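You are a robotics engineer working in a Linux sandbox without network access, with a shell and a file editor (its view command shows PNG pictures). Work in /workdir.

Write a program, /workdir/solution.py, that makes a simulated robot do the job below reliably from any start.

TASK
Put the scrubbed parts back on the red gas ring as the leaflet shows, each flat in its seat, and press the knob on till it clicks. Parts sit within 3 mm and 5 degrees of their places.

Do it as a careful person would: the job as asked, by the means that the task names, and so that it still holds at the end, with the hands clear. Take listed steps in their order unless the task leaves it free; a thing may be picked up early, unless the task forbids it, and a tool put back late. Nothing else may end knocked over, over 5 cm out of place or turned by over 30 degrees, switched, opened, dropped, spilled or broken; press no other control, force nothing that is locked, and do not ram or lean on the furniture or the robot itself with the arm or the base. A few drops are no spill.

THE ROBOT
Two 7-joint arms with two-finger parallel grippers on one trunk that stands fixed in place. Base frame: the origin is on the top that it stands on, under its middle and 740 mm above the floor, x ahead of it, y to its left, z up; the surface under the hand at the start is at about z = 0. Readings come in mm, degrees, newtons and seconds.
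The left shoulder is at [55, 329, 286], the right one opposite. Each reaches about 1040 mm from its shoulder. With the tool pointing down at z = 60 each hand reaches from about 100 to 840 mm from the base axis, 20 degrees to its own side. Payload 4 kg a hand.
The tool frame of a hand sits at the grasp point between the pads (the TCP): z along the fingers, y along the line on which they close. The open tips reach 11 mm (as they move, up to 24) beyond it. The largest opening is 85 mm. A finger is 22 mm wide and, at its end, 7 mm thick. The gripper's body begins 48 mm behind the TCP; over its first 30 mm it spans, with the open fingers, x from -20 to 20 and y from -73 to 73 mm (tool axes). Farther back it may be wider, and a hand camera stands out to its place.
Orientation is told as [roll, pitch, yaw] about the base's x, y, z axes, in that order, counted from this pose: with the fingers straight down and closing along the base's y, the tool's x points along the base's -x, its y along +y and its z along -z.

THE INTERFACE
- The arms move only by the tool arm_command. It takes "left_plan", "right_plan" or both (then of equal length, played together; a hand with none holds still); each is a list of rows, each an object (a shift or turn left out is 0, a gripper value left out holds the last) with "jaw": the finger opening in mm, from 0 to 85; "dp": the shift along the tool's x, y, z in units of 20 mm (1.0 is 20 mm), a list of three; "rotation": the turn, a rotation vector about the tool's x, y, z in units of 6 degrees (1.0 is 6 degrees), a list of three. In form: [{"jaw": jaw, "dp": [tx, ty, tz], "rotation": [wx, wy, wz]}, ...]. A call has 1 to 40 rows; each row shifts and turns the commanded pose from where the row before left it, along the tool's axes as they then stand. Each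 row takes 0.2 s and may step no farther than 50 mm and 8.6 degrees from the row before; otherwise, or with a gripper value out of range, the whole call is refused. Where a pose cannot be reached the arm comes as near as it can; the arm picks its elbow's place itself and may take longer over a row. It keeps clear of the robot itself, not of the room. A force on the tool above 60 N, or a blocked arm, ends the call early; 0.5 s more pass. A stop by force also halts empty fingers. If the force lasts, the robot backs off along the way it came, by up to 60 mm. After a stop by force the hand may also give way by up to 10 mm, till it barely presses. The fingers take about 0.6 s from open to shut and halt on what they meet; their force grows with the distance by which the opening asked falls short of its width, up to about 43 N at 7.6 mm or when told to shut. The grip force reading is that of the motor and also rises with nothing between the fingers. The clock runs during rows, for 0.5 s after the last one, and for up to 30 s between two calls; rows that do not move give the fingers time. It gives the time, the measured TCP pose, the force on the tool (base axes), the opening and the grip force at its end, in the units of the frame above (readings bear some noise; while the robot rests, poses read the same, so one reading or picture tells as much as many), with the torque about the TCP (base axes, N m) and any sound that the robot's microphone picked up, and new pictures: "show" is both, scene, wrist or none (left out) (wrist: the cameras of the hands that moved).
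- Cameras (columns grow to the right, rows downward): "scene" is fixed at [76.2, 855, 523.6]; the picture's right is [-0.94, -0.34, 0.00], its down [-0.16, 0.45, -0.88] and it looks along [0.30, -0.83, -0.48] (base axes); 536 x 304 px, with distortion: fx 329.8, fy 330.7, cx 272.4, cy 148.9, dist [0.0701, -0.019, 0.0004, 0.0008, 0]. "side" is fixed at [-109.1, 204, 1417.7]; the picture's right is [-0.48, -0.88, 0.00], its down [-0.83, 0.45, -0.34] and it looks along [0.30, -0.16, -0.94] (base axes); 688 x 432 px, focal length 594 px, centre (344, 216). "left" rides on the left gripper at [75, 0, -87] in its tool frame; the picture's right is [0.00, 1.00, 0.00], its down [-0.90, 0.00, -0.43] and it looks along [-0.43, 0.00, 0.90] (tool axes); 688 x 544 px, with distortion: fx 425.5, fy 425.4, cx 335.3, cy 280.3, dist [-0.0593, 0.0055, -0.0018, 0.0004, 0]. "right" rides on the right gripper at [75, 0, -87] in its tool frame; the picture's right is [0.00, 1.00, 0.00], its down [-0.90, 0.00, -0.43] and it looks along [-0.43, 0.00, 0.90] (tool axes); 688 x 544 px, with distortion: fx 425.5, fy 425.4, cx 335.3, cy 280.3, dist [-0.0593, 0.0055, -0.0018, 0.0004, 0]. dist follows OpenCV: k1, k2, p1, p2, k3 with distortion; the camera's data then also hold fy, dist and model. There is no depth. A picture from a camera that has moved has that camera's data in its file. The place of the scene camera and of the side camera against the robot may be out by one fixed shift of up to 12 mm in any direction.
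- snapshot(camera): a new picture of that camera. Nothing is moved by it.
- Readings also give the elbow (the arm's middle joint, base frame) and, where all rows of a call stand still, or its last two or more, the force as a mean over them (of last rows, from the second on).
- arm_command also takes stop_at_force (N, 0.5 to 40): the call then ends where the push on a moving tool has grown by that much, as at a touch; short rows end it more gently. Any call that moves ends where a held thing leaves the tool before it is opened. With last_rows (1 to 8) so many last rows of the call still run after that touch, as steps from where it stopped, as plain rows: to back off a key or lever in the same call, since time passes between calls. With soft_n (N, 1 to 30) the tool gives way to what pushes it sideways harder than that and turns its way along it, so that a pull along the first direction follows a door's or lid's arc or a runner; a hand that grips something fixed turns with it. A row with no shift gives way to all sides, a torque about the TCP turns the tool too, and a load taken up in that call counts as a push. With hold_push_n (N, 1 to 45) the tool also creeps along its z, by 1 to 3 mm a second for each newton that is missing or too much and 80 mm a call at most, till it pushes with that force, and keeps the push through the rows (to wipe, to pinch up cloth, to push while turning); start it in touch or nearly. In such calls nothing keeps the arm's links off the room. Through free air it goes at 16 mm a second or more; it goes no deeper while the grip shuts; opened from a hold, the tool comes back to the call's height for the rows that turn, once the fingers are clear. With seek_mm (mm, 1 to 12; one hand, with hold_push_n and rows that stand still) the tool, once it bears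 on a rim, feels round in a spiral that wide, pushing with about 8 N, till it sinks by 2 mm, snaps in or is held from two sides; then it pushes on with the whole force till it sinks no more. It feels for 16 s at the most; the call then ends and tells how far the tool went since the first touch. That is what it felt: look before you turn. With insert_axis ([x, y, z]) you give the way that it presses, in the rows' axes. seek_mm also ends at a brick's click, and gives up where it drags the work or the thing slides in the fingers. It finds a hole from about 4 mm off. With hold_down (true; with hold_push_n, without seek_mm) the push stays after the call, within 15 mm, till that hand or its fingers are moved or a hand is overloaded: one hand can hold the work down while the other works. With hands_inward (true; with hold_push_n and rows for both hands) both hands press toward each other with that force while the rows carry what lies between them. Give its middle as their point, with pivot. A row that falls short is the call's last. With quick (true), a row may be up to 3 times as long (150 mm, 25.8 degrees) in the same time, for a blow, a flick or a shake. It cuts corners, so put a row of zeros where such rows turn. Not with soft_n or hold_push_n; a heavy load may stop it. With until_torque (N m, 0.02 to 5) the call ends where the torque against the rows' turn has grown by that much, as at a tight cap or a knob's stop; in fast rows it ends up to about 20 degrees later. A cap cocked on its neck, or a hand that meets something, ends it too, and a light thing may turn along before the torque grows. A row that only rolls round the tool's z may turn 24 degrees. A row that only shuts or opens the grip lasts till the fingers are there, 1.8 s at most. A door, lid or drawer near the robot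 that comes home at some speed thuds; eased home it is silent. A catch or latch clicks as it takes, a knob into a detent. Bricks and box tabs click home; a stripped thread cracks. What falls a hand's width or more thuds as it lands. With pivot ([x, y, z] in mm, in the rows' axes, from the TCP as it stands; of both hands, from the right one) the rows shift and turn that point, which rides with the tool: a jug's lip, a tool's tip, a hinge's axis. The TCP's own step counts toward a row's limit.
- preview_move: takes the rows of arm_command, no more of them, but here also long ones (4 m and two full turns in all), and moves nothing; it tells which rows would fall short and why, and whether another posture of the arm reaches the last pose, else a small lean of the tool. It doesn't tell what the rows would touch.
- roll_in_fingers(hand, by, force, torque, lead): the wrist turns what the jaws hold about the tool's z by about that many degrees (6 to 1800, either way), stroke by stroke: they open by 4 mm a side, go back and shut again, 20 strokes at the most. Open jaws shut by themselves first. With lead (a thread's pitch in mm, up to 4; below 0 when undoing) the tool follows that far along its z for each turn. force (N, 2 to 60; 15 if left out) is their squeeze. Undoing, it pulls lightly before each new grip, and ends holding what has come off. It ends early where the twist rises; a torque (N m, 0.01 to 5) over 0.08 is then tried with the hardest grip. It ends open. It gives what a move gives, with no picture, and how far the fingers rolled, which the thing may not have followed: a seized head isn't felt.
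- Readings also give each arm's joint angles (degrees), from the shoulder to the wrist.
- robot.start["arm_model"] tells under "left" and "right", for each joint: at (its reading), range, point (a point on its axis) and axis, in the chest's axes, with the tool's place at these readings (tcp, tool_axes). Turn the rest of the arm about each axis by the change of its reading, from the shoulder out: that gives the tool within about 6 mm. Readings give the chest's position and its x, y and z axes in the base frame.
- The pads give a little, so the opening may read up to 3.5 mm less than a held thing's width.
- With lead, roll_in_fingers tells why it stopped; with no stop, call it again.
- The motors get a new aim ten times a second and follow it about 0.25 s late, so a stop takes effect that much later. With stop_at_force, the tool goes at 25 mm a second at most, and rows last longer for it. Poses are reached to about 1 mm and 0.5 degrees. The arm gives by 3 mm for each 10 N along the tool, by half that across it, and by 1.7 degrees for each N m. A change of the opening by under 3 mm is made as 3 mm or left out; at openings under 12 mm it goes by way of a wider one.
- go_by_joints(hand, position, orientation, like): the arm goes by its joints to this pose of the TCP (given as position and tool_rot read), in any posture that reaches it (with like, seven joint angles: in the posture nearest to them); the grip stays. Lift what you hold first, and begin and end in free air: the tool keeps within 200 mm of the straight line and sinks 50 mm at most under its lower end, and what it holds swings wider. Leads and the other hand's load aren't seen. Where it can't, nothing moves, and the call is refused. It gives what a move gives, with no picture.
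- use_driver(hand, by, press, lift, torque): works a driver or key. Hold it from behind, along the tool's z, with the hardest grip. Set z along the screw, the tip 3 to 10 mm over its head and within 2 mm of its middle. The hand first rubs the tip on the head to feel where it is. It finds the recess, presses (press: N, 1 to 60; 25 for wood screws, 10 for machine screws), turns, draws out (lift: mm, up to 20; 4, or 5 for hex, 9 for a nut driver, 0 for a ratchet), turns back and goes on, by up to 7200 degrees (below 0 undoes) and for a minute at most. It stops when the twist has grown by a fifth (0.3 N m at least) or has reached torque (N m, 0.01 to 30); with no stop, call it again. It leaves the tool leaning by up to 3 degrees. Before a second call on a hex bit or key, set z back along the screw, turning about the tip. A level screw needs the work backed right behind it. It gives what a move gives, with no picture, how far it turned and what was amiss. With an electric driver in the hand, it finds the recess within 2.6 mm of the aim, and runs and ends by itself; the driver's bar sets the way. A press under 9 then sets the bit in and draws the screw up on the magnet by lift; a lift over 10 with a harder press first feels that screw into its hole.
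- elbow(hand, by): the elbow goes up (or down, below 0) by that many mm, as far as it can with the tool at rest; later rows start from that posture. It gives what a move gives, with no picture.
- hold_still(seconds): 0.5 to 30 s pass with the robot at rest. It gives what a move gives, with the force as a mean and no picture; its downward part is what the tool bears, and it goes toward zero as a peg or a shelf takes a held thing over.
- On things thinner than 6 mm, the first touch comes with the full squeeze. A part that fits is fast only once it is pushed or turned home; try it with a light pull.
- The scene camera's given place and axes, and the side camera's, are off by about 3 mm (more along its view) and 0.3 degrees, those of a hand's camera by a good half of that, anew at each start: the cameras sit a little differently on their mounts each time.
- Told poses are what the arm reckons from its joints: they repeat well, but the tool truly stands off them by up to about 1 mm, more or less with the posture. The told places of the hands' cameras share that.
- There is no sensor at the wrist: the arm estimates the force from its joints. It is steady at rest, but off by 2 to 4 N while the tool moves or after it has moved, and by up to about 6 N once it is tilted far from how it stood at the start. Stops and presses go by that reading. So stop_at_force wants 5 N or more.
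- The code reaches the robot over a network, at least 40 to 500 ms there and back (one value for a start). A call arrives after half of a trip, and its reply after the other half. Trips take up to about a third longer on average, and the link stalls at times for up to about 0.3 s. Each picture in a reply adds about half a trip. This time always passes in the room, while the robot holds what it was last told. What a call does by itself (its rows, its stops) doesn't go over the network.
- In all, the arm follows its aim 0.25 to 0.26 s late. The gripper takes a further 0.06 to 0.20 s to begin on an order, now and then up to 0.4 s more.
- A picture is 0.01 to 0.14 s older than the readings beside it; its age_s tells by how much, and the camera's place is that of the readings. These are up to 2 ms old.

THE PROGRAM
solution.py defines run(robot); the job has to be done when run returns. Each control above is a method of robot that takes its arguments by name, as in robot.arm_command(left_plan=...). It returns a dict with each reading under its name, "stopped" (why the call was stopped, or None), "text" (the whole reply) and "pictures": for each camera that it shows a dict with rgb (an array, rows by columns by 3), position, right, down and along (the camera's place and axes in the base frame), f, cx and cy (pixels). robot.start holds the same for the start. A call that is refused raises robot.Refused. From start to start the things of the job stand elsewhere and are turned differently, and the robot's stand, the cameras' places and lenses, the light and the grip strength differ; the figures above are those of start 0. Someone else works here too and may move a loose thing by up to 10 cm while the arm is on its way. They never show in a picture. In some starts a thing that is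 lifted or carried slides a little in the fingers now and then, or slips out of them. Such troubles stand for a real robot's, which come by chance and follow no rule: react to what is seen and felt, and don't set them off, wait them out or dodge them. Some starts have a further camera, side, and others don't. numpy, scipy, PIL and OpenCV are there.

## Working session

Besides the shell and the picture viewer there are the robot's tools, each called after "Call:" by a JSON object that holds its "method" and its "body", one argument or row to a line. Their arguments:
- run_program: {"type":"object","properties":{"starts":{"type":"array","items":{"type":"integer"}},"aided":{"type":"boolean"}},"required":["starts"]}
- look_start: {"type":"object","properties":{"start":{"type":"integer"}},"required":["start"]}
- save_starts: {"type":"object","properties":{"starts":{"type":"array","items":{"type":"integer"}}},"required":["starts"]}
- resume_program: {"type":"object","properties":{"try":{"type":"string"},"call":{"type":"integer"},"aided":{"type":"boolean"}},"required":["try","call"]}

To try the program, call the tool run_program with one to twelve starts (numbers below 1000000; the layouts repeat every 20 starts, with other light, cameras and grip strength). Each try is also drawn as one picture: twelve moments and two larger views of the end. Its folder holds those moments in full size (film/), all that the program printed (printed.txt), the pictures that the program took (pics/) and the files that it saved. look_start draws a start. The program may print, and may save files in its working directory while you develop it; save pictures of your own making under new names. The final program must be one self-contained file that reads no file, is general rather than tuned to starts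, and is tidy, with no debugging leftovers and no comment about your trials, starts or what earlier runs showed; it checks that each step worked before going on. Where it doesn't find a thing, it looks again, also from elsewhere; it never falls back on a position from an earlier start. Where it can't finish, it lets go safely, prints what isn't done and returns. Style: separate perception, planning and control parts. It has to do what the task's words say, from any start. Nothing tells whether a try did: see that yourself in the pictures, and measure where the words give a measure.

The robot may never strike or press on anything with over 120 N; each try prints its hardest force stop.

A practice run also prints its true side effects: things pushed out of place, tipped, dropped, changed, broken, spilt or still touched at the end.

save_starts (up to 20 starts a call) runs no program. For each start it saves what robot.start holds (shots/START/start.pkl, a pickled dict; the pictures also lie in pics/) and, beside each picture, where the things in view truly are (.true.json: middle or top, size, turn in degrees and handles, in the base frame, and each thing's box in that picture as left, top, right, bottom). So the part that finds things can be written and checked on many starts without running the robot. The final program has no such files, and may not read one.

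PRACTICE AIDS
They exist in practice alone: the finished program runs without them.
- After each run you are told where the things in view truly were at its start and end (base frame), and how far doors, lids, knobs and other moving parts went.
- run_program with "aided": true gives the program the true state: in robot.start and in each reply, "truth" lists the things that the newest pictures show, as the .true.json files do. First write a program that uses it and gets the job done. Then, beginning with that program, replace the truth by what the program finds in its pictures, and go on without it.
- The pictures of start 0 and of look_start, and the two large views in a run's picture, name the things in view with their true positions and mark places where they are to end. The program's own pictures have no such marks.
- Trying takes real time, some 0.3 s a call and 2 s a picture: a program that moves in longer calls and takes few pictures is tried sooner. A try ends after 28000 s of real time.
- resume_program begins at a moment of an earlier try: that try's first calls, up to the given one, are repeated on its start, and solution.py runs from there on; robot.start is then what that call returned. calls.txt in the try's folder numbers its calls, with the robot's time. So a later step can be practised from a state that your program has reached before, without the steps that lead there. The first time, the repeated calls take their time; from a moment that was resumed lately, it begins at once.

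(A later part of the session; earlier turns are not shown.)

Call:
{"method": "run_program", "body": {
  "starts": [36,37,38,39,40,41,42,43,45,48],
  "aided": true
}}

```text
start 36: the program ran to its end; ended at 622 s after 252 calls; force stops 0; side effects: none; picture: runs/018_start36/film.png
truly, at the start (base frame, mm): gas ring middle [349.0, 13.0, 40.0], turned -92.0 degrees; drip dish middle [425.0, 295.0, 11.0], turned -98.0 degrees; burner base middle [246.0, 294.0, 22.0], turned -98.0 degrees; large crown middle [233.0, -250.0, 13.0], turned -84.0 degrees; cover ring middle [247.0, -374.0, 9.0], turned -84.0 degrees; small crown middle [489.0, 410.0, 17.0], turned -98.0 degrees; burner cap middle [424.0, 419.0, 9.0], turned -98.0 degrees; pan support middle [416.0, -295.0, 42.0], turned -84.0 degrees; pot trivet middle [276.0, 409.0, 12.0], turned -98.0 degrees; control knob middle [368.0, 427.0, 14.0], turned -98.0 degrees; gas ring leaflet middle [649.0, -14.0, 133.0], turned -90.0 degrees; burner tray middle [353.0, 340.0, 9.0], turned -98.0 degrees; trivet tray middle [345.0, -303.0, 7.0], turned -84.0 degrees
truly, at the end (base frame, mm): gas ring middle [349.0, 13.0, 40.0], turned -92.0 degrees; drip dish middle [363.0, 12.0, 69.0], turned -91.0 degrees; burner base middle [363.0, 12.0, 84.0], turned -82.0 degrees; large crown middle [362.0, 13.0, 94.0], turned -89.0 degrees; cover ring middle [364.0, 13.0, 104.0], turned -92.0 degrees; small crown middle [363.0, 13.0, 105.0], turned -96.0 degrees; burner cap middle [363.0, 13.0, 118.0], turned -99.0 degrees; pan support middle [363.0, 14.0, 100.0], turned -92.0 degrees; pot trivet middle [364.0, 13.0, 140.0], turned -91.0 degrees; control knob middle [233.0, 17.0, 72.0],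 turned -95.0 degrees; orange cloth middle [363.0, -570.0, 26.0], its own corners [[437.0, -607.0, 3.0], [354.0, -523.0, 3.0], [266.0, -515.0, 3.0], [362.0, -694.0, 3.0]], 28% lying open; burner tray middle [353.0, 340.0, 9.0], turned -98.0 degrees; trivet tray middle [345.0, -303.0, 7.0], turned -84.0 degrees; soap box middle [230.0, -740.0, 17.0], turned -86.0 degrees; steel wool box middle [140.0, -740.0, 20.0], turned -93.0 degrees; polish tin middle [50.0, -750.0, 16.0], turned -90.0 degrees
Setback: INJECTED drop of burner base at 0.05 tilt 18
  found burner base [233. 264.  31.] tilt 32; true ([232.0, 264.0, 31.0], 32)
Setback: INJECTED drop of small crown at 0.48 tilt 14
  found small crown [493. 408.  16.] tilt 1; true ([493.0, 408.0, 17.0], 0)
Setback: INJECTED drop of burner cap at 0.56 tilt 9
  found burner cap [425. 158.   5.] tilt 176; true ([425.0, 158.0, 5.0], 180)
All parts are seated and the knob has clicked on.

start 37: the program ran to its end; ended at 925 s after 280 calls; force stops 0; side effects: none; picture: runs/018_start37/film.png
truly, at the start (base frame, mm): gas ring middle [310.0, 50.0, 40.0], turned -90.0 degrees; drip dish middle [398.0, 325.0, 11.0], turned -90.0 degrees; burner base middle [220.0, 300.0, 22.0], turned -90.0 degrees; large crown middle [208.0, -209.0, 13.0], turned -82.0 degrees; cover ring middle [225.0, -333.0, 9.0], turned -82.0 degrees; small crown middle [445.0, 448.0, 17.0], turned -90.0 degrees; burner cap middle [380.0, 448.0, 9.0], turned -90.0 degrees; pan support middle [393.0, -250.0, 42.0], turned -82.0 degrees; pot trivet middle [235.0, 418.0, 12.0], turned -90.0 degrees; control knob middle [323.0, 448.0, 14.0], turned -90.0 degrees; gas ring leaflet middle [599.0, 36.0, 133.0], turned -90.0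 degrees; burner tray middle [320.0, 360.0, 9.0], turned -90.0 degrees; trivet tray middle [321.0, -259.0, 7.0], turned -82.0 degrees
truly, at the end (base frame, mm): gas ring middle [310.0, 50.0, 40.0], turned -90.0 degrees; drip dish middle [325.0, 49.0, 69.0], turned -91.0 degrees; burner base middle [324.0, 49.0, 84.0], turned -90.0 degrees; large crown middle [325.0, 50.0, 94.0], turned -87.0 degrees; cover ring middle [323.0, 51.0, 104.0], turned 0.0 degrees; small crown middle [325.0, 49.0, 105.0], turned -90.0 degrees; burner cap middle [325.0, 49.0, 118.0], turned -90.0 degrees; pan support middle [324.0, 51.0, 100.0], turned -90.0 degrees; pot trivet middle [324.0, 50.0, 140.0], turned -90.0 degrees; control knob middle [242.0, 191.0, 19.0], turned 120.0 degrees; orange cloth middle [313.0, -520.0, 26.0], its own corners [[387.0, -557.0, 3.0], [304.0, -473.0, 3.0], [216.0, -465.0, 3.0], [312.0, -644.0, 3.0]], 28% lying open; burner tray middle [319.0, 359.0, 9.0], turned -90.0 degrees; trivet tray middle [321.0, -259.0, 7.0], turned -82.0 degrees; soap box middle [180.0, -690.0, 17.0], turned -86.0 degrees; steel wool box middle [90.0, -690.0, 20.0], turned -93.0 degrees
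Setback: INJECTED drop of drip dish at 0.05 tilt 8
  found drip dish [392. 332.  11.] tilt 0; true ([391.0, 332.0, 11.0], 0)
Setback: INJECTED drop of burner cap at 0.05 tilt 14
  found burner cap [376. 430.   9.] tilt 2; true ([376.0, 429.0, 9.0], 0)
Setback: INJECTED drop of control knob at 0.57 tilt 12
Stopped: the control knob wasn't found
Not done: control knob

start 38: the program ran to its end; ended at 600 s after 267 calls; force stops 0; side effects: none; picture: runs/018_start38/film.png
truly, at the start (base frame, mm): gas ring middle [307.0, 110.0, 40.0], turned -89.0 degrees; drip dish middle [386.0, 394.0, 11.0], turned -87.0 degrees; burner base middle [209.0, 359.0, 22.0], turned -87.0 degrees; large crown middle [218.0, -176.0, 13.0], turned -80.0 degrees; cover ring middle [241.0, -299.0, 9.0], turned -80.0 degrees; small crown middle [425.0, 520.0, 17.0], turned -87.0 degrees; burner cap middle [360.0, 516.0, 9.0], turned -87.0 degrees; pan support middle [404.0, -208.0, 42.0], turned -80.0 degrees; pot trivet middle [217.0, 478.0, 12.0], turned -87.0 degrees; control knob middle [303.0, 513.0, 14.0], turned -87.0 degrees; gas ring leaflet middle [599.0, 86.0, 133.0], turned -90.0 degrees; burner tray middle [306.0, 425.0, 9.0], turned -87.0 degrees; trivet tray middle [333.0, -221.0, 7.0], turned -80.0 degrees
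truly, at the end (base frame, mm): gas ring middle [307.0, 110.0, 40.0], turned -89.0 degrees; drip dish middle [322.0, 110.0, 69.0], turned -89.0 degrees; burner base middle [321.0, 110.0, 84.0], turned -89.0 degrees; large crown middle [320.0, 109.0, 94.0], turned -91.0 degrees; cover ring middle [320.0, 107.0, 104.0], turned 0.0 degrees; small crown middle [321.0, 110.0, 105.0], turned -88.0 degrees; burner cap middle [322.0, 110.0, 118.0], turned -82.0 degrees; pan support middle [320.0, 109.0, 100.0], turned -89.0 degrees; pot trivet middle [321.0, 109.0, 140.0], turned -89.0 degrees; control knob middle [191.0, 108.0, 72.0], turned -89.0 degrees; orange cloth middle [313.0, -470.0, 26.0], its own corners [[387.0, -507.0, 3.0], [304.0, -423.0, 3.0], [216.0, -415.0, 3.0], [312.0, -594.0, 3.0]], 28% lying open; burner tray middle [306.0, 425.0, 9.0], turned -87.0 degrees; soap box middle [180.0, -640.0, 17.0], turned -86.0 degrees; trivet tray middle [333.0, -221.0, 7.0], turned -80.0 degrees; steel wool box middle [90.0, -640.0, 20.0], turned -93.0 degrees; brown carton left top flap middle [145.0, -820.0, 8.0], turned to 0.0 degrees (shut 90.0, open 0.0)
truly, parts that move: brown carton left top flap turns from 90 (shut) to 0 (open) degrees: 0 at the start, 0 to 0 on the way, 0 at the end
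Setback: INJECTED drop of drip dish at 0.05 tilt 6
  found drip dish [365. 385.  11.] tilt 0; true ([365.0, 385.0, 11.0], 0)
Setback: stopped in row 5 (left hand): the held thing left the tool; the commanded pose is now the measured one
  found drip dish [358. 391.  11.] tilt 0; true ([357.0, 391.0, 11.0], 0)
Setback: INJECTED drop of small crown at 0.90 tilt 6
  found small crown [336. 167.  78.] tilt 46; true ([335.0, 167.0, 78.0], 47)
Setback: INJECTED drop of burner cap at 0.05 tilt 18
  found burner cap [365. 489.   9.] tilt 1; true ([364.0, 489.0, 9.0], 0)
All parts are seated and the knob has clicked on.

start 39: the program ran to its end; ended at 591 s after 230 calls; force stops 0; side effects: none; picture: runs/018_start39/film.png
truly, at the start (base frame, mm): gas ring middle [360.0, 0.0, 40.0], turned -90.0 degrees; drip dish middle [427.0, 295.0, 11.0], turned -93.0 degrees; burner base middle [248.0, 279.0, 22.0], turned -93.0 degrees; large crown middle [253.0, -282.0, 13.0], turned -79.0 degrees; cover ring middle [276.0, -404.0, 9.0], turned -79.0 degrees; small crown middle [480.0, 415.0, 17.0], turned -93.0 degrees; burner cap middle [415.0, 419.0, 9.0], turned -93.0 degrees; pan support middle [439.0, -313.0, 42.0], turned -79.0 degrees; pot trivet middle [268.0, 396.0, 12.0], turned -93.0 degrees; control knob middle [358.0, 421.0, 14.0], turned -93.0 degrees; burner tray middle [350.0, 334.0, 9.0], turned -93.0 degrees; gas ring leaflet middle [649.0, -14.0, 133.0], turned -90.0 degrees
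truly, at the end (base frame, mm): gas ring middle [360.0, 0.0, 40.0], turned -90.0 degrees; drip dish middle [373.0, 0.0, 69.0], turned -91.0 degrees; burner base middle [374.0, 1.0, 84.0], turned -84.0 degrees; large crown middle [375.0, 1.0, 94.0], turned -90.0 degrees; cover ring middle [374.0, 0.0, 104.0], turned -89.0 degrees; small crown middle [374.0, 0.0, 105.0], turned -89.0 degrees; burner cap middle [374.0, 0.0, 118.0], turned -90.0 degrees; pan support middle [375.0, 0.0, 100.0], turned -90.0 degrees; pot trivet middle [375.0, -1.0, 140.0], turned -90.0 degrees; control knob middle [244.0, 0.0, 72.0], turned -88.0 degrees; orange cloth middle [363.0, -570.0, 26.0], its own corners [[437.0, -607.0, 3.0], [354.0, -523.0, 3.0], [266.0, -515.0, 3.0], [362.0, -694.0, 3.0]], 28% lying open; burner tray middle [350.0, 334.0, 9.0], turned -93.0 degrees; trivet tray middle [368.0, -326.0, 7.0], turned -79.0 degrees; soap box middle [230.0, -740.0, 17.0], turned -86.0 degrees; steel wool box middle [140.0, -740.0, 20.0], turned -93.0 degrees; polish tin middle [50.0, -750.0, 16.0], turned -90.0 degrees
Setback: INJECTED drop of burner base at 0.24 tilt 3
  found burner base [274. 221.  27.] tilt 25; true ([273.0, 222.0, 26.0], 25)
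Setback: INJECTED drop of burner cap at 0.35 tilt 17
  found burner cap [394. 278.   9.] tilt 2; true ([393.0, 279.0, 9.0], 0)
Setback: INJECTED drop of control knob at 0.23 tilt 14
  found control knob [341. 329.  14.] tilt 1; true ([340.0, 330.0, 14.0], 0)
All parts are seated and the knob has clicked on.

start 40: the program ran to its end; ended at 511 s after 227 calls; force stops 0; side effects: none; picture: runs/018_start40/film.png
truly, at the start (base frame, mm): gas ring middle [366.0, 14.0, 40.0], turned -85.0 degrees; drip dish middle [433.0, 295.0, 11.0], turned -85.0 degrees; burner base middle [258.0, 254.0, 22.0], turned -85.0 degrees; large crown middle [270.0, -284.0, 13.0], turned -76.0 degrees; cover ring middle [301.0, -405.0, 9.0], turned -76.0 degrees; small crown middle [469.0, 422.0, 17.0], turned -85.0 degrees; burner cap middle [405.0, 416.0, 9.0], turned -85.0 degrees; pan support middle [458.0, -304.0, 42.0], turned -76.0 degrees; pot trivet middle [263.0, 373.0, 12.0], turned -85.0 degrees; control knob middle [348.0, 411.0, 14.0], turned -85.0 degrees; burner tray middle [353.0, 323.0, 9.0], turned -85.0 degrees; gas ring leaflet middle [649.0, -14.0, 133.0], turned -90.0 degrees
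truly, at the end (base frame, mm): gas ring middle [366.0, 14.0, 40.0], turned -85.0 degrees; drip dish middle [380.0, 16.0, 69.0], turned -86.0 degrees; burner base middle [380.0, 15.0, 84.0], turned -80.0 degrees; large crown middle [381.0, 15.0, 94.0], turned -83.0 degrees; cover ring middle [381.0, 16.0, 104.0], turned -84.0 degrees; small crown middle [380.0, 14.0, 105.0], turned -86.0 degrees; burner cap middle [380.0, 14.0, 118.0], turned -85.0 degrees; pan support middle [380.0, 15.0, 100.0], turned -85.0 degrees; pot trivet middle [380.0, 15.0, 140.0], turned -85.0 degrees; control knob middle [250.0, 4.0, 72.0], turned -81.0 degrees; orange cloth middle [363.0, -570.0, 26.0], its own corners [[437.0, -607.0, 3.0], [354.0, -523.0, 3.0], [266.0, -515.0, 3.0], [362.0, -694.0, 3.0]], 28% lying open; burner tray middle [353.0, 323.0, 9.0], turned -85.0 degrees; trivet tray middle [388.0, -322.0, 7.0], turned -76.0 degrees; soap box middle [230.0, -740.0, 17.0], turned -86.0 degrees; steel wool box middle [140.0, -740.0, 20.0], turned -93.0 degrees; polish tin middle [50.0, -750.0, 16.0], turned -90.0 degrees
Setback: INJECTED drop of drip dish at 0.83 tilt 17
  found drip dish [389.  55.  83.] tilt 8; true ([389.0, 55.0, 83.0], 8)
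Setback: INJECTED drop of burner base at 0.34 tilt 4
  found burner base [300. 176.  28.] tilt 27; true ([300.0, 176.0, 28.0], 27)
Setback: INJECTED drop of control knob at 0.05 tilt 21
  found control knob [321. 364.  14.] tilt 1; true ([322.0, 364.0, 14.0], 0)
All parts are seated and the knob has clicked on.

start 41: the program ran to its end; ended at 504 s after 225 calls; force stops 0; side effects: none; picture: runs/018_start41/film.png
truly, at the start (base frame, mm): gas ring middle [377.0, 15.0, 40.0], turned -92.0 degrees; drip dish middle [423.0, 292.0, 11.0], turned -88.0 degrees; burner base middle [246.0, 262.0, 22.0], turned -88.0 degrees; large crown middle [240.0, -281.0, 13.0], turned -81.0 degrees; cover ring middle [259.0, -405.0, 9.0], turned -81.0 degrees; small crown middle [467.0, 416.0, 17.0], turned -88.0 degrees; burner cap middle [402.0, 414.0, 9.0], turned -88.0 degrees; pan support middle [425.0, -318.0, 42.0], turned -81.0 degrees; pot trivet middle [257.0, 380.0, 12.0], turned -88.0 degrees; control knob middle [345.0, 413.0, 14.0], turned -88.0 degrees; door lever middle [772.0, 812.0, 281.0], turned to -0.0 degrees (shut 0.0, open 40.0); gas ring leaflet middle [649.0, -14.0, 133.0], turned -90.0 degrees; burner tray middle [344.0, 325.0, 9.0], turned -88.0 degrees; trivet tray middle [354.0, -329.0, 7.0], turned -81.0 degrees
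truly, at the end (base frame, mm): gas ring middle [377.0, 15.0, 40.0], turned -92.0 degrees; drip dish middle [391.0, 15.0, 69.0], turned -92.0 degrees; burner base middle [392.0, 13.0, 84.0], turned -93.0 degrees; large crown middle [392.0, 14.0, 94.0], turned -89.0 degrees; cover ring middle [392.0, 14.0, 104.0], turned -92.0 degrees; small crown middle [392.0, 14.0, 105.0], turned -93.0 degrees; burner cap middle [392.0, 14.0, 118.0], turned -83.0 degrees; pan support middle [392.0, 15.0, 100.0], turned -92.0 degrees; pot trivet middle [392.0, 14.0, 140.0], turned -92.0 degrees; control knob middle [261.0, 18.0, 72.0], turned -92.0 degrees; orange cloth middle [363.0, -570.0, 26.0], its own corners [[437.0, -607.0, 3.0], [354.0, -523.0, 3.0], [266.0, -515.0, 3.0], [362.0, -694.0, 3.0]], 28% lying open; trivet tray middle [354.0, -329.0, 7.0], turned -81.0 degrees; burner tray middle [344.0, 325.0, 9.0], turned -88.0 degrees; soap box middle [230.0, -740.0, 17.0], turned -86.0 degrees; steel wool box middle [140.0, -740.0, 20.0], turned -93.0 degrees; polish tin middle [50.0, -750.0, 16.0], turned -90.0 degrees
truly, parts that move: door lever turns from 0 (shut) to 40 (open) degrees: -0 at the start, -0 to -0 on the way, -0 at the end
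Setback: INJECTED drop of drip dish at 0.11 tilt 9
  found drip dish [418. 266.  16.] tilt 4; true ([417.0, 267.0, 16.0], 4)
Setback: INJECTED drop of small crown at 0.39 tilt 11
  found small crown [445. 258.  16.] tilt 1; true ([444.0, 259.0, 17.0], 0)
Setback: INJECTED drop of burner cap at 0.05 tilt 10
  found burner cap [399. 391.   9.] tilt 1; true ([399.0, 391.0, 9.0], 0)
All parts are seated and the knob has clicked on.

start 42: the program ran to its end; ended at 405 s after 133 calls; force stops 0; side effects: none; picture: runs/018_start42/film.png
truly, at the start (base frame, mm): gas ring middle [384.0, 108.0, 40.0], turned -89.0 degrees; drip dish middle [419.0, 378.0, 11.0], turned -94.0 degrees; burner base middle [240.0, 364.0, 22.0], turned -94.0 degrees; large crown middle [236.0, -186.0, 13.0], turned -76.0 degrees; cover ring middle [267.0, -307.0, 9.0], turned -76.0 degrees; small crown middle [474.0, 498.0, 17.0], turned -94.0 degrees; burner cap middle [409.0, 502.0, 9.0], turned -94.0 degrees; pan support middle [423.0, -205.0, 42.0], turned -76.0 degrees; pot trivet middle [262.0, 481.0, 12.0], turned -94.0 degrees; control knob middle [352.0, 505.0, 14.0], turned -94.0 degrees; gas ring leaflet middle [649.0, 86.0, 133.0], turned -90.0 degrees; burner tray middle [343.0, 418.0, 9.0], turned -94.0 degrees; trivet tray middle [354.0, -223.0, 7.0], turned -76.0 degrees
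truly, at the end (base frame, mm): gas ring middle [384.0, 108.0, 40.0], turned -89.0 degrees; drip dish middle [399.0, 107.0, 69.0], turned -88.0 degrees; burner base middle [398.0, 107.0, 84.0], turned -89.0 degrees; large crown middle [398.0, 107.0, 94.0], turned -89.0 degrees; cover ring middle [398.0, 109.0, 104.0], turned -89.0 degrees; small crown middle [399.0, 107.0, 105.0], turned -88.0 degrees; burner cap middle [395.0, 94.0, 117.0], turned -92.0 degrees; pan support middle [423.0, -205.0, 42.0], turned -76.0 degrees; pot trivet middle [262.0, 481.0, 12.0], turned -94.0 degrees; control knob middle [352.0, 505.0, 14.0], turned -94.0 degrees; orange cloth middle [363.0, -470.0, 26.0], its own corners [[437.0, -507.0, 3.0], [354.0, -423.0, 3.0], [266.0, -415.0, 3.0], [362.0, -594.0, 3.0]], 28% lying open; burner tray middle [343.0, 418.0, 9.0], turned -94.0 degrees; soap box middle [230.0, -640.0, 17.0], turned -86.0 degrees; steel wool box middle [140.0, -640.0, 20.0], turned -93.0 degrees; trivet tray middle [354.0, -223.0, 7.0], turned -76.0 degrees; polish tin middle [50.0, -650.0, 16.0], turned -90.0 degrees
Setback: INJECTED drop of burner cap at 0.99 tilt 5
  found burner cap [562. 234.  21.] tilt 97; true ([395.0, 94.0, 117.0], 27)
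Stopped: the burner cap can't be gripped
Not done: burner cap, pan support, pot trivet, control knob

start 43: the program ran to its end; ended at 205 s after 71 calls; force stops 0; side effects: none; picture: runs/018_start43/film.png
truly, at the start (base frame, mm): gas ring middle [345.0, 21.0, 40.0], turned -91.0 degrees; drip dish middle [430.0, 280.0, 11.0], turned -88.0 degrees; burner base middle [252.0, 250.0, 22.0], turned -88.0 degrees; large crown middle [248.0, -261.0, 13.0], turned -79.0 degrees; cover ring middle [272.0, -383.0, 9.0], turned -79.0 degrees; small crown middle [473.0, 405.0, 17.0], turned -88.0 degrees; burner cap middle [408.0, 403.0, 9.0], turned -88.0 degrees; pan support middle [434.0, -290.0, 42.0], turned -79.0 degrees; pot trivet middle [264.0, 368.0, 12.0], turned -88.0 degrees; control knob middle [351.0, 401.0, 14.0], turned -88.0 degrees; gas ring leaflet middle [649.0, -14.0, 133.0], turned -90.0 degrees; burner tray middle [351.0, 313.0, 9.0], turned -88.0 degrees; trivet tray middle [363.0, -304.0, 7.0], turned -79.0 degrees
truly, at the end (base frame, mm): gas ring middle [345.0, 21.0, 40.0], turned -91.0 degrees; drip dish middle [360.0, 22.0, 69.0], turned -91.0 degrees; burner base middle [231.0, 246.0, 39.0], turned -91.0 degrees; large crown middle [248.0, -261.0, 13.0], turned -79.0 degrees; cover ring middle [272.0, -383.0, 9.0], turned -79.0 degrees; small crown middle [473.0, 405.0, 17.0], turned -88.0 degrees; burner cap middle [408.0, 403.0, 9.0], turned -88.0 degrees; pan support middle [434.0, -290.0, 42.0], turned -79.0 degrees; pot trivet middle [264.0, 368.0, 12.0], turned -88.0 degrees; control knob middle [351.0, 401.0, 14.0], turned -88.0 degrees; orange cloth middle [363.0, -570.0, 26.0], its own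 corners [[437.0, -607.0, 3.0], [354.0, -523.0, 3.0], [266.0, -515.0, 3.0], [362.0, -694.0, 3.0]], 28% lying open; burner tray middle [351.0, 313.0, 9.0], turned -88.0 degrees; trivet tray middle [363.0, -304.0, 7.0], turned -79.0 degrees; soap box middle [230.0, -740.0, 17.0], turned -86.0 degrees; steel wool box middle [140.0, -740.0, 20.0], turned -93.0 degrees; polish tin middle [50.0, -750.0, 16.0], turned -90.0 degrees
Setback: INJECTED drop of burner base at 0.05 tilt 14
  found burner base [231. 246.  39.] tilt 46; true ([231.0, 246.0, 39.0], 46)
Stopped: the burner base can't be gripped
Not done: burner base, large crown, cover ring, small crown, burner cap, pan support, pot trivet, control knob

start 45: the program ran to its end; ended at 495 s after 224 calls; force stops 0; side effects: none; picture: runs/018_start45/film.png
truly, at the start (base frame, mm): gas ring middle [372.0, 12.0, 40.0], turned -91.0 degrees; drip dish middle [438.0, 297.0, 11.0], turned -86.0 degrees; burner base middle [262.0, 259.0, 22.0], turned -86.0 degrees; large crown middle [242.0, -255.0, 13.0], turned -82.0 degrees; cover ring middle [259.0, -379.0, 9.0], turned -82.0 degrees; small crown middle [476.0, 423.0, 17.0], turned -86.0 degrees; burner cap middle [412.0, 418.0, 9.0], turned -86.0 degrees; pan support middle [426.0, -297.0, 42.0], turned -82.0 degrees; pot trivet middle [269.0, 378.0, 12.0], turned -86.0 degrees; control knob middle [355.0, 414.0, 14.0], turned -86.0 degrees; burner tray middle [358.0, 326.0, 9.0], turned -86.0 degrees; gas ring leaflet middle [649.0, -14.0, 133.0], turned -90.0 degrees; trivet tray middle [355.0, -306.0, 7.0], turned -82.0 degrees
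truly, at the end (base frame, mm): gas ring middle [372.0, 12.0, 40.0], turned -91.0 degrees; drip dish middle [386.0, 11.0, 69.0], turned -91.0 degrees; burner base middle [386.0, 10.0, 84.0], turned -90.0 degrees; large crown middle [386.0, 11.0, 94.0], turned -89.0 degrees; cover ring middle [387.0, 12.0, 104.0], turned -91.0 degrees; small crown middle [386.0, 11.0, 105.0], turned -92.0 degrees; burner cap middle [386.0, 11.0, 118.0], turned -100.0 degrees; pan support middle [386.0, 11.0, 100.0], turned -91.0 degrees; pot trivet middle [387.0, 11.0, 140.0], turned -91.0 degrees; control knob middle [256.0, 14.0, 72.0], turned -89.0 degrees; orange cloth middle [363.0, -570.0, 26.0], its own corners [[437.0, -607.0, 3.0], [354.0, -523.0, 3.0], [266.0, -515.0, 3.0], [362.0, -694.0, 3.0]], 28% lying open; burner tray middle [357.0, 326.0, 9.0], turned -86.0 degrees; trivet tray middle [355.0, -306.0, 7.0], turned -82.0 degrees; soap box middle [230.0, -740.0, 17.0], turned -86.0 degrees; steel wool box middle [140.0, -740.0, 20.0], turned -93.0 degrees; polish tin middle [50.0, -750.0, 16.0], turned -90.0 degrees
Setback: INJECTED drop of burner base at 0.13 tilt 7
  found burner base [285. 222.  22.] tilt 0; true ([285.0, 222.0, 22.0], 0)
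Setback: INJECTED drop of burner cap at 0.05 tilt 23
  found burner cap [419. 402.   9.] tilt 2; true ([419.0, 402.0, 9.0], 0)
Setback: INJECTED drop of pan support at 0.05 tilt 25
  found pan support [ 426. -303.   41.] tilt 0; true ([426.0, -302.0, 42.0], 0)
All parts are seated and the knob has clicked on.

start 48: the program ran to its end; ended at 737 s after 247 calls; force stops 0; side effects: none; picture: runs/018_start48/film.png
truly, at the start (base frame, mm): gas ring middle [368.0, 9.0, 40.0], turned -87.0 degrees; drip dish middle [425.0, 272.0, 11.0], turned -94.0 degrees; burner base middle [246.0, 259.0, 22.0], turned -94.0 degrees; large crown middle [254.0, -273.0, 13.0], turned -80.0 degrees; cover ring middle [275.0, -397.0, 9.0], turned -80.0 degrees; small crown middle [480.0, 392.0, 17.0], turned -94.0 degrees; burner cap middle [415.0, 396.0, 9.0], turned -94.0 degrees; pan support middle [439.0, -307.0, 42.0], turned -80.0 degrees; pot trivet middle [269.0, 376.0, 12.0], turned -94.0 degrees; control knob middle [359.0, 400.0, 14.0], turned -94.0 degrees; burner tray middle [350.0, 312.0, 9.0], turned -94.0 degrees; gas ring leaflet middle [649.0, -14.0, 133.0], turned -90.0 degrees; trivet tray middle [368.0, -319.0, 7.0], turned -80.0 degrees
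truly, at the end (base frame, mm): gas ring middle [368.0, 9.0, 40.0], turned -87.0 degrees; drip dish middle [382.0, 10.0, 69.0], turned -88.0 degrees; burner base middle [382.0, 10.0, 84.0], turned -85.0 degrees; large crown middle [382.0, 10.0, 94.0], turned -90.0 degrees; cover ring middle [382.0, 10.0, 104.0], turned -87.0 degrees; small crown middle [382.0, 10.0, 105.0], turned -80.0 degrees; burner cap middle [382.0, 9.0, 118.0], turned -81.0 degrees; pan support middle [382.0, 9.0, 100.0], turned -87.0 degrees; pot trivet middle [382.0, 8.0, 140.0], turned -87.0 degrees; control knob middle [252.0, 3.0, 72.0], turned -54.0 degrees; orange cloth middle [363.0, -570.0, 25.0], its own corners [[437.0, -607.0, 3.0], [354.0, -523.0, 3.0], [266.0, -515.0, 3.0], [362.0, -694.0, 3.0]], 28% lying open; trivet tray middle [368.0, -320.0, 7.0], turned -80.0 degrees; burner tray middle [350.0, 312.0, 9.0], turned -94.0 degrees; soap box middle [230.0, -740.0, 17.0], turned -86.0 degrees; steel wool box middle [140.0, -740.0, 20.0], turned -93.0 degrees
Setback: INJECTED drop of drip dish at 0.97 tilt 14
  found drip dish [382.  10.  69.] tilt 0; true ([382.0, 10.0, 69.0], 0)
Setback: INJECTED drop of burner base at 0.76 tilt 4
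  found burner base [344.  54.  83.] tilt 3; true ([345.0, 54.0, 83.0], 3)
Setback: INJECTED drop of large crown at 0.33 tilt 12
  found large crown [ 310. -183.   21.] tilt 15; true ([310.0, -182.0, 21.0], 15)
Setback: the pan support can't be seated as it is held
  found pan support [ 328. -407.   41.] tilt 1; true ([329.0, -407.0, 40.0], 1)
Setback: the control knob isn't where it was
Setback: the control knob isn't where it was
All parts are seated and the knob has clicked on.
```

```bash
cd /workdir; ls; ls dev; wc -l dev/p*.py; cat dev/build.sh
```

```text
__pycache__
dev
pics
runs
shots
solution.py
start0
base.py
build.sh
bundle.py
debug.py
e1.py
e2.py
e3.py
e4.py
ed.py
geo.py
joint.py
lib.py
mont.py
old8
p0_head.py
p1_solids.py
p2_models.py
p3_vision.py
p4_scene.py
p5_plan.py
p6_hand.py
p7_job.py
resume.py
t1.py
t10.py
t11.py
t12.py
t13.py
t14.py
t15.py
t16.py
t17.py
t18.py
t19.py
t2.py
t20.py
t21.py
t22.py
t23.py
t24.py
t25.py
t26.py
t3.py
t4.py
t5.py
t6.py
t7.py
t8.py
t9.py
tomo.py
x1.py
x2.py
x3.py
   86 dev/p0_head.py
  104 dev/p1_solids.py
  139 dev/p2_models.py
  267 dev/p3_vision.py
  225 dev/p4_scene.py
  226 dev/p5_plan.py
  123 dev/p6_hand.py
  344 dev/p7_job.py
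 1514 total
#!/bin/sh
cd /workdir/dev; cat p[0-9]_*.py debug.py $1 > ../solution.py; python3 -m py_compile ../solution.py
```

```bash
cd /workdir/dev; cat p0_head.py p1_solids.py p2_models.py
```

```text
"""Reassemble the gas ring as its leaflet shows and press the knob on.

Lengths are in mm, angles in degrees, forces in N. A pose is a 4 x 4 matrix.
"""
from collections import Counter
from copy import copy
from dataclasses import dataclass, replace
from itertools import combinations, product

import cv2
import numpy as np
from scipy.ndimage import maximum_filter
from scipy.optimize import least_squares
from scipy.spatial import cKDTree
from scipy.spatial.transform import Rotation

# ----------------------------------------------------------------------------------------------
# Poses
# ----------------------------------------------------------------------------------------------

UP = np.array([0.0, 0.0, 1.0])
FINGERS_DOWN = np.diag([-1.0, 1.0, -1.0])


def pose(position=(0, 0, 0), axes=np.eye(3)):
    result = np.eye(4)
    result[:3, :3], result[:3, 3] = axes, position
    return result


def turn(vector):
    return Rotation.from_rotvec(vector, degrees=True).as_matrix()


def turn_between(start, end):
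    """Rotation vector, in the axes of the first pose, that leads to the second."""
    return Rotation.from_matrix(start[:3, :3].T @ end[:3, :3]).as_rotvec(degrees=True)


def upright(x, y, z, yaw=0.0):
    return pose((x, y, z), turn(UP * yaw))


def inverse(frame):
    return pose(-frame[:3, :3].T @ frame[:3, 3], frame[:3, :3].T)


def apply(frame, points):
    return np.asarray(points, float) @ frame[:3, :3].T + frame[:3, 3]


def shifted(frame, shift):
    return pose(frame[:3, 3] + shift, frame[:3, :3])


def gap_between(first, second):
    return np.linalg.norm(first[:2, 3] - second[:2, 3])


def yaw_of(frame):
    return np.degrees(np.arctan2(frame[1, 0] - frame[0, 1], frame[0, 0] + frame[1, 1]))


def tilt_of(frame):
    return np.degrees(np.arccos(np.clip(frame[2, 2], -1, 1)))


def wrap(angle, period=360.0):
    return (angle + period / 2) % period - period / 2


def sine(angle):
    return np.sin(np.radians(angle))


def heading(angle):
    return np.stack([sine(90 - angle), sine(angle), np.zeros_like(angle)], axis=-1)


def unit(vectors):
    return vectors / np.maximum(np.linalg.norm(vectors, axis=-1, keepdims=True), 1e-9)


def tool_axes(roll, pitch, yaw):
    return Rotation.from_euler("xyz", [roll, pitch, yaw], degrees=True).as_matrix() @ FINGERS_DOWN


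# ----------------------------------------------------------------------------------------------
# Solids: their edges, and the lines of sight that they block
# ----------------------------------------------------------------------------------------------

class Turned:
    """A solid of revolution. Its outline (radius, height) runs anticlockwise."""

    def __init__(self, outline, at=(0, 0), hidden=()):
        self.outline = np.array(outline, float)
        self.at = np.array([*at, 0.0])
        self.hidden = hidden

    def edges(self, spacing):
        """Rows of point, tangent and the normals of the two faces that meet there."""
        sides = np.roll(self.outline, -1, axis=0) - self.outline
        normals = unit(np.stack([sides[:, 1], -sides[:, 0]], axis=1))
        rows = []
        for i, (radius, height) in enumerate(self.outline):
            if radius == 0 or i in self.hidden:
                continue
            count = max(20, int(2 * np.pi * radius / spacing))
            out = heading(np.arange(count) * 360 / count)
            faces = [out * n[0] + UP * n[1] for n in (normals[i - 1], normals[i])]
            rows.append(np.stack([self.at + out * radius + UP * height, np.cross(UP, out), *faces], axis=1))
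        return np.concatenate(rows)

    def skin(self, spacing):
        rings = []
        for start, end in zip(self.outline, np.roll(self.outline, -1, axis=0)):
            for radius, height in np.linspace(start, end, 1 + int(np.linalg.norm(end - start) / spacing), endpoint=False):
                count = 1 + int(2 * np.pi * radius / spacing)
                rings.append(self.at + heading(np.arange(count) * 360 / count) * radius + UP * height)
        return np.concatenate(rings)

    def blocks(self, eye, points):
        ray, eye = points - eye, eye - self.at
        (r0, z0), (dr, dz) = self.outline.T[:, :, None], (np.roll(self.outline, -1, axis=0) - self.outline).T[:, :, None]
        flat = dz == 0
        slope = dr / np.where(flat, 1, dz)
        start, growth = r0 + slope * (eye[2] - z0), slope * ray[:, 2]
        a = (ray[:, :2] ** 2).sum(1) - growth ** 2
        b = ray[:, :2] @ eye[:2] - start * growth
        c = eye[:2] @ eye[:2] - start ** 2
        with np.errstate(divide="ignore", invalid="ignore"):
            t = (z0 - eye[2]) / ray[:, 2]
            along = (np.hypot(eye[0] + t * ray[:, 0], eye[1] + t * ray[:, 1]) - r0) / dr
            hit = flat & (t > 0) & (t < 1) & (along >= 0) & (along <= 1)
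            for sign in (-1, 1):
                t = (-b + sign * np.sqrt(b * b - a * c)) / a
                along = (eye[2] + t * ray[:, 2] - z0) / dz
                hit |= ~flat & (t > 0) & (t < 1) & (along >= 0) & (along <= 1)
        return hit.any(axis=0)


class Bar:
    """A box between two corners, turned about the z axis. Edges run along the axes named."""

    def __init__(self, low, high, yaw=0.0, along="xyz"):
        self.low, self.high = np.minimum(low, high).astype(float), np.maximum(low, high).astype(float)
        self.axes = turn(UP * yaw)
        self.along = ["xyz".index(name) for name in along]

    def edges(self, spacing):
        rows, axis = [np.zeros((0, 4, 3))], np.eye(3)
        for i in self.along:
            j, k = (i + 1) % 3, (i + 2) % 3
            count = max(2, int((self.high[i] - self.low[i]) / spacing))
            for side_j, side_k in ((-1, -1), (-1, 1), (1, -1), (1, 1)):
                row = np.tile([np.zeros(3), axis[i], side_j * axis[j], side_k * axis[k]], (count, 1, 1))
                row[:, 0, i] = np.linspace(self.low[i], self.high[i], count + 2)[1:-1]
                row[:, 0, j] = self.high[j] if side_j > 0 else self.low[j]
                row[:, 0, k] = self.high[k] if side_k > 0 else self.low[k]
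                rows.append(row)
        return np.concatenate(rows) @ self.axes.T

    def skin(self, spacing):
        grid = np.array(list(product(*(np.linspace(a, b, 2 + int((b - a) / spacing)) for a, b in zip(self.low, self.high)))))
        return grid[(grid[:, :2] == self.low[:2]).any(axis=1) | (grid == self.high).any(axis=1)] @ self.axes.T

    def blocks(self, eye, points):
        ray, eye = (points - eye) @ self.axes + 1e-9, eye @ self.axes
        near, far = (self.low - eye) / ray, (self.high - eye) / ray
        return np.maximum(np.minimum(near, far).max(1), 0) < np.minimum(np.maximum(near, far).min(1), 1)


class Shape:
    """A rigid thing made of solids; its origin is under its middle."""

    def __init__(self, solids, spacing=3.0, crease=0.6):
        self.solids, self.crease = solids, crease
        self.points, self.tangents, *self.faces = np.concatenate([s.edges(spacing) for s in solids]).transpose(1, 0, 2)
        self.skin = np.concatenate([solid.skin(5.0) for solid in solids])

    def blocks(self, eye, points):
        return np.any([solid.blocks(eye, points) for solid in self.solids], axis=0)

    def edge_weights(self, eye):
        """1 for an edge on the outline as seen from eye, less for a crease, 0 for a hidden one."""
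        sight = unit(eye - self.points)
        facing = sum((face * sight).sum(1) > 0 for face in self.faces)
        lifted = self.points + 0.15 * unit(self.faces[0] + self.faces[1]) + 0.5 * sight
        return np.choose(facing, [0.0, 1.0, self.crease]) * ~self.blocks(eye, lifted)


# ----------------------------------------------------------------------------------------------
# What the things look like and where they belong (gas ring axes: x to its back, z up)
# ----------------------------------------------------------------------------------------------

QUARTERS = (0, 90, 180, 270)
CORNERS = [(x, y) for x in (-78, 78) for y in (-78, 78)]
TRAY_FLOOR = 4.0
PLATE = 62.0
SPINDLE = (-130.0, 0.0)


def on_plate(outline, **options):
    return Turned([(radius, PLATE + height) for radius, height in outline], **options)


GAS_RING = Shape([
    Bar((-162.9, -126.4, 0), (119.5, 126.4, PLATE - 1.2), along=""),
    Bar((-162.9, -126.4, PLATE - 1.2), (119.5, 126.4, PLATE - 0.2), along="xy"),
    on_plate([(14, 0), (34, 0), (34, 15), (31, 18), (15.2, 18), (14, 15.8)], hidden=(0, 1)),
    on_plate([(0, 0), (3.9, 0), (3.9, 11.8), (2.7, 13), (0, 13)], at=SPINDLE),
    *[on_plate([(7.1, 0), (10.5, 0), (10.5, 5), (8.3, 5), (7.1, 2.7)], at=c, hidden=(0,)) for c in CORNERS],
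], crease=0.8)

TRAY_REACH = (180, 135)
TRAY = Shape([
    *[Bar((-168, 132, 13), (168, 135, 14), yaw, "x") for yaw in (0, 180)],
    *[Bar((177, -123, 13), (180, 123, 14), yaw, "y") for yaw in (0, 180)],
    *[Bar((168, side * 123, 13), (180, side * 135, 14), yaw, "") for yaw in (0, 180) for side in (-1, 1)],
], spacing=8)
BASE_STAND = Shape([Turned([(15, 0), (20, 0), (20, 14), (15, 14)])])


@dataclass(frozen=True)
class Grip:
    spots: tuple        # from the part's middle to the grip's: (away from the camera, along the closing line)
    width: float
    floor: float        # the fingertips stay above this height on the part
    lean: int           # the most that the tool may be pitched in a sound grip
    sag: tuple          # how far its weight may turn the part in the fingers, about the tool's axes
    step: float = 5     # the tool may be turned on the part in steps of this many degrees
    pace: float = 25.0  # the stride at which the part is carried

    @property
    def swings(self):
        return [turn(swing) for swing in np.linspace(np.negative(self.sag), self.sag, 1 + max(self.sag) // 4)]


def by_wall(radius, width, floor, lean):
    return Grip(((0, -radius), (0, radius)), width, floor, lean, sag=(24, 0, 0))


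def by_middle(width, floor, lean):
    return Grip(((0, 0),), width, floor, lean, sag=(0, 8, 0))


@dataclass(frozen=True, eq=False)
class Kind:
    name: str
    shape: Shape
    colour: str
    seat: tuple           # where its origin belongs on the gas ring
    entry: float          # how far above its seat it first meets what guides it
    grip: Grip
    under: Grip = None    # its grip when it lies upside down, if that is another one
    host: "Kind" = None   # the part that it sits on, if not the gas ring itself
    square: bool = False  # it fits four ways round, not any way

    @property
    def radius(self):
        return np.linalg.norm(self.shape.skin[:, :2], axis=1).max()

    @property
    def height(self):
        return self.shape.skin[:, 2].max()

    @property
    def flip(self):
        """The pose that turns it upside down where it stands."""
        return pose(UP * self.height, FINGERS_DOWN)


DISH = Kind("drip dish", Shape([
    Turned([(34.9, 0), (80, 0), (80, 12), (84, 12), (84, 14), (76, 14), (76, 1.6), (34.9, 1.6)], hidden=(1, 2, 6))], spacing=4),
    "steel", (0, 0, PLATE), 18, by_wall(79.6, 8.5, 4.0, 25), under=by_wall(56.5, 47, 4.0, 15))
BASE = Kind("burner base", Shape([
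    Turned([(0, 0), (13, 0), (13, 14), (46, 14), (46, 19), (32, 19), (32, 21.7), (30.7, 23), (29, 23), (29, 19),
            (15, 19), (15, 36), (10, 36), (8.9, 34.5), (8.9, 22), (0, 22)], hidden=(2, 5, 14))]),
    "steel", (0, 0, PLATE + 4), 14, by_middle(30, 24.5, 30), under=by_middle(26, 24.0, 30))
LARGE_CROWN = Kind("large crown", Shape([
    Turned([(33, 0), (47, 0), (47, 14), (36, 14), (36, 16.8), (34.8, 18), (33, 18)], hidden=(3,))]),
    "brass", (0, 0, PLATE + 23), 4, by_wall(39, 16, 5.0, 20), host=BASE)
COVER = Kind("cover ring", Shape([
    Turned([(37, 0), (49, 0), (49, 7), (46, 10), (32, 10), (32, 4.5), (37, 4.5)], hidden=(6,))], crease=0.3),
    "black", (0, 0, PLATE + 37), 4, by_wall(39.5, 18.5, 0.7, 0), host=LARGE_CROWN)
SMALL_CROWN = Kind("small crown", Shape([
    Turned([(0, 0), (8, 0), (8, 10), (17, 10), (17, 21), (11, 21), (11, 23.7), (9.7, 25), (0, 25)], hidden=(2,))], spacing=2),
    "brass", (0, 0, PLATE + 30), 10, by_middle(34, 14.5, 15), host=BASE)
CAP = Kind("burner cap", Shape([
    Turned([(12, 0), (19.5, 0), (19.5, 8), (17.5, 10), (0, 10), (0, 4.5), (12, 4.5)], hidden=(6,))], spacing=2, crease=0.3),
    "black", (0, 0, PLATE + 51), 4, by_middle(39, 1.0, 15), host=SMALL_CROWN)
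SUPPORT = Kind("pan support", Shape([
    *[Bar((74.3, -75, 31.2), (81.7, 75, 37), yaw, "y") for yaw in QUARTERS],
    *[Bar((36.3, -3.7, 65.3), (81.3, 3.7, 75.7), yaw, "xy") for yaw in QUARTERS],
    *[Bar((74.3, -3.7, 37), (81.3, 3.7, 66), yaw, "z") for yaw in QUARTERS],
    *[Turned([(0, 1.3), (5.9, 1.3), (5.9, 34), (0, 34)], at=c, hidden=(2,)) for c in CORNERS]], spacing=4, crease=0.1),
    "black", (0, 0, PLATE), 5, Grip(((47, 0),), 7.5, 53.0, 20, sag=(0, 88, 0), step=90, pace=8.0), square=True)
TRIVET = Kind("pot trivet", Shape([
    Turned([(44.9, 6), (53, 6), (53, 16), (44.9, 16)]),
    *[Bar((20, -1.5, 7.7), (45, 1.5, 16), yaw + 45, "x") for yaw in QUARTERS],
    *[Bar((45.8, side * 6.3, 0), (51.8, side * 8.7, 6), yaw, "xz") for yaw in QUARTERS for side in (-1, 1)]], spacing=2.5),
    "steel", (0, 0, PLATE + 70), 6, by_wall(48.3, 9, 7.0, 15), host=SUPPORT, square=True)
KNOB = Kind("control knob", Shape([
    Turned([(4.4, 0), (17.9, 0), (17.9, 17), (15, 20), (0, 20), (0, 13), (4.4, 13)], hidden=(6,))], spacing=2, crease=0.3),
    "black", (*SPINDLE, PLATE), 13, by_middle(36, 6.0, 20))

LEAFLET_ORDER = (DISH, BASE, LARGE_CROWN, COVER, SMALL_CROWN, CAP, SUPPORT, TRIVET, KNOB)

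CAMERA_IN_TOOL = pose((75, 0, -87), np.array([(0, 1, 0), (-0.9035, 0, -0.4286), (-0.4286, 0, 0.9035)]).T)
HOUSINGS = [Bar((20, -24, -130), (100, 24, -80)), Bar((-65, -45, -130), (45, 45, -72))]
PAD_HALF_WIDTH = 11.0
UPPER_ARM, FOREARM, WRIST_TO_TCP = 421.0, 314.0, 310.0


def fingertip(opening):
    """How far the fingertips reach beyond the TCP; they swing on links."""
    return np.sqrt(57.5 ** 2 - (opening / 2 - 5.5) ** 2) - 33.2


def gripper_bars(opening):
    """Pads, fingers, links and body of the gripper, in the tool's axes."""
    half, tip = opening / 2, fingertip(opening)
    bars = [Bar((-20, -73, -80), (20, 73, -48))]
    for side in (-1, 1):
        bars += [Bar((-PAD_HALF_WIDTH, side * half, tip - 38), (PAD_HALF_WIDTH, side * (half + 7.5), tip)),
                 Bar((-8, side * (half + 7), tip - 40), (8, side * (half + 12), tip - 10)),
                 Bar((-14, side * (half + 2), tip - 62), (14, side * (half + 29), tip - 32)),
                 Bar((-14, side * (half + 20), tip - 75), (14, side * (half + 45), tip - 46))]
    return bars
```

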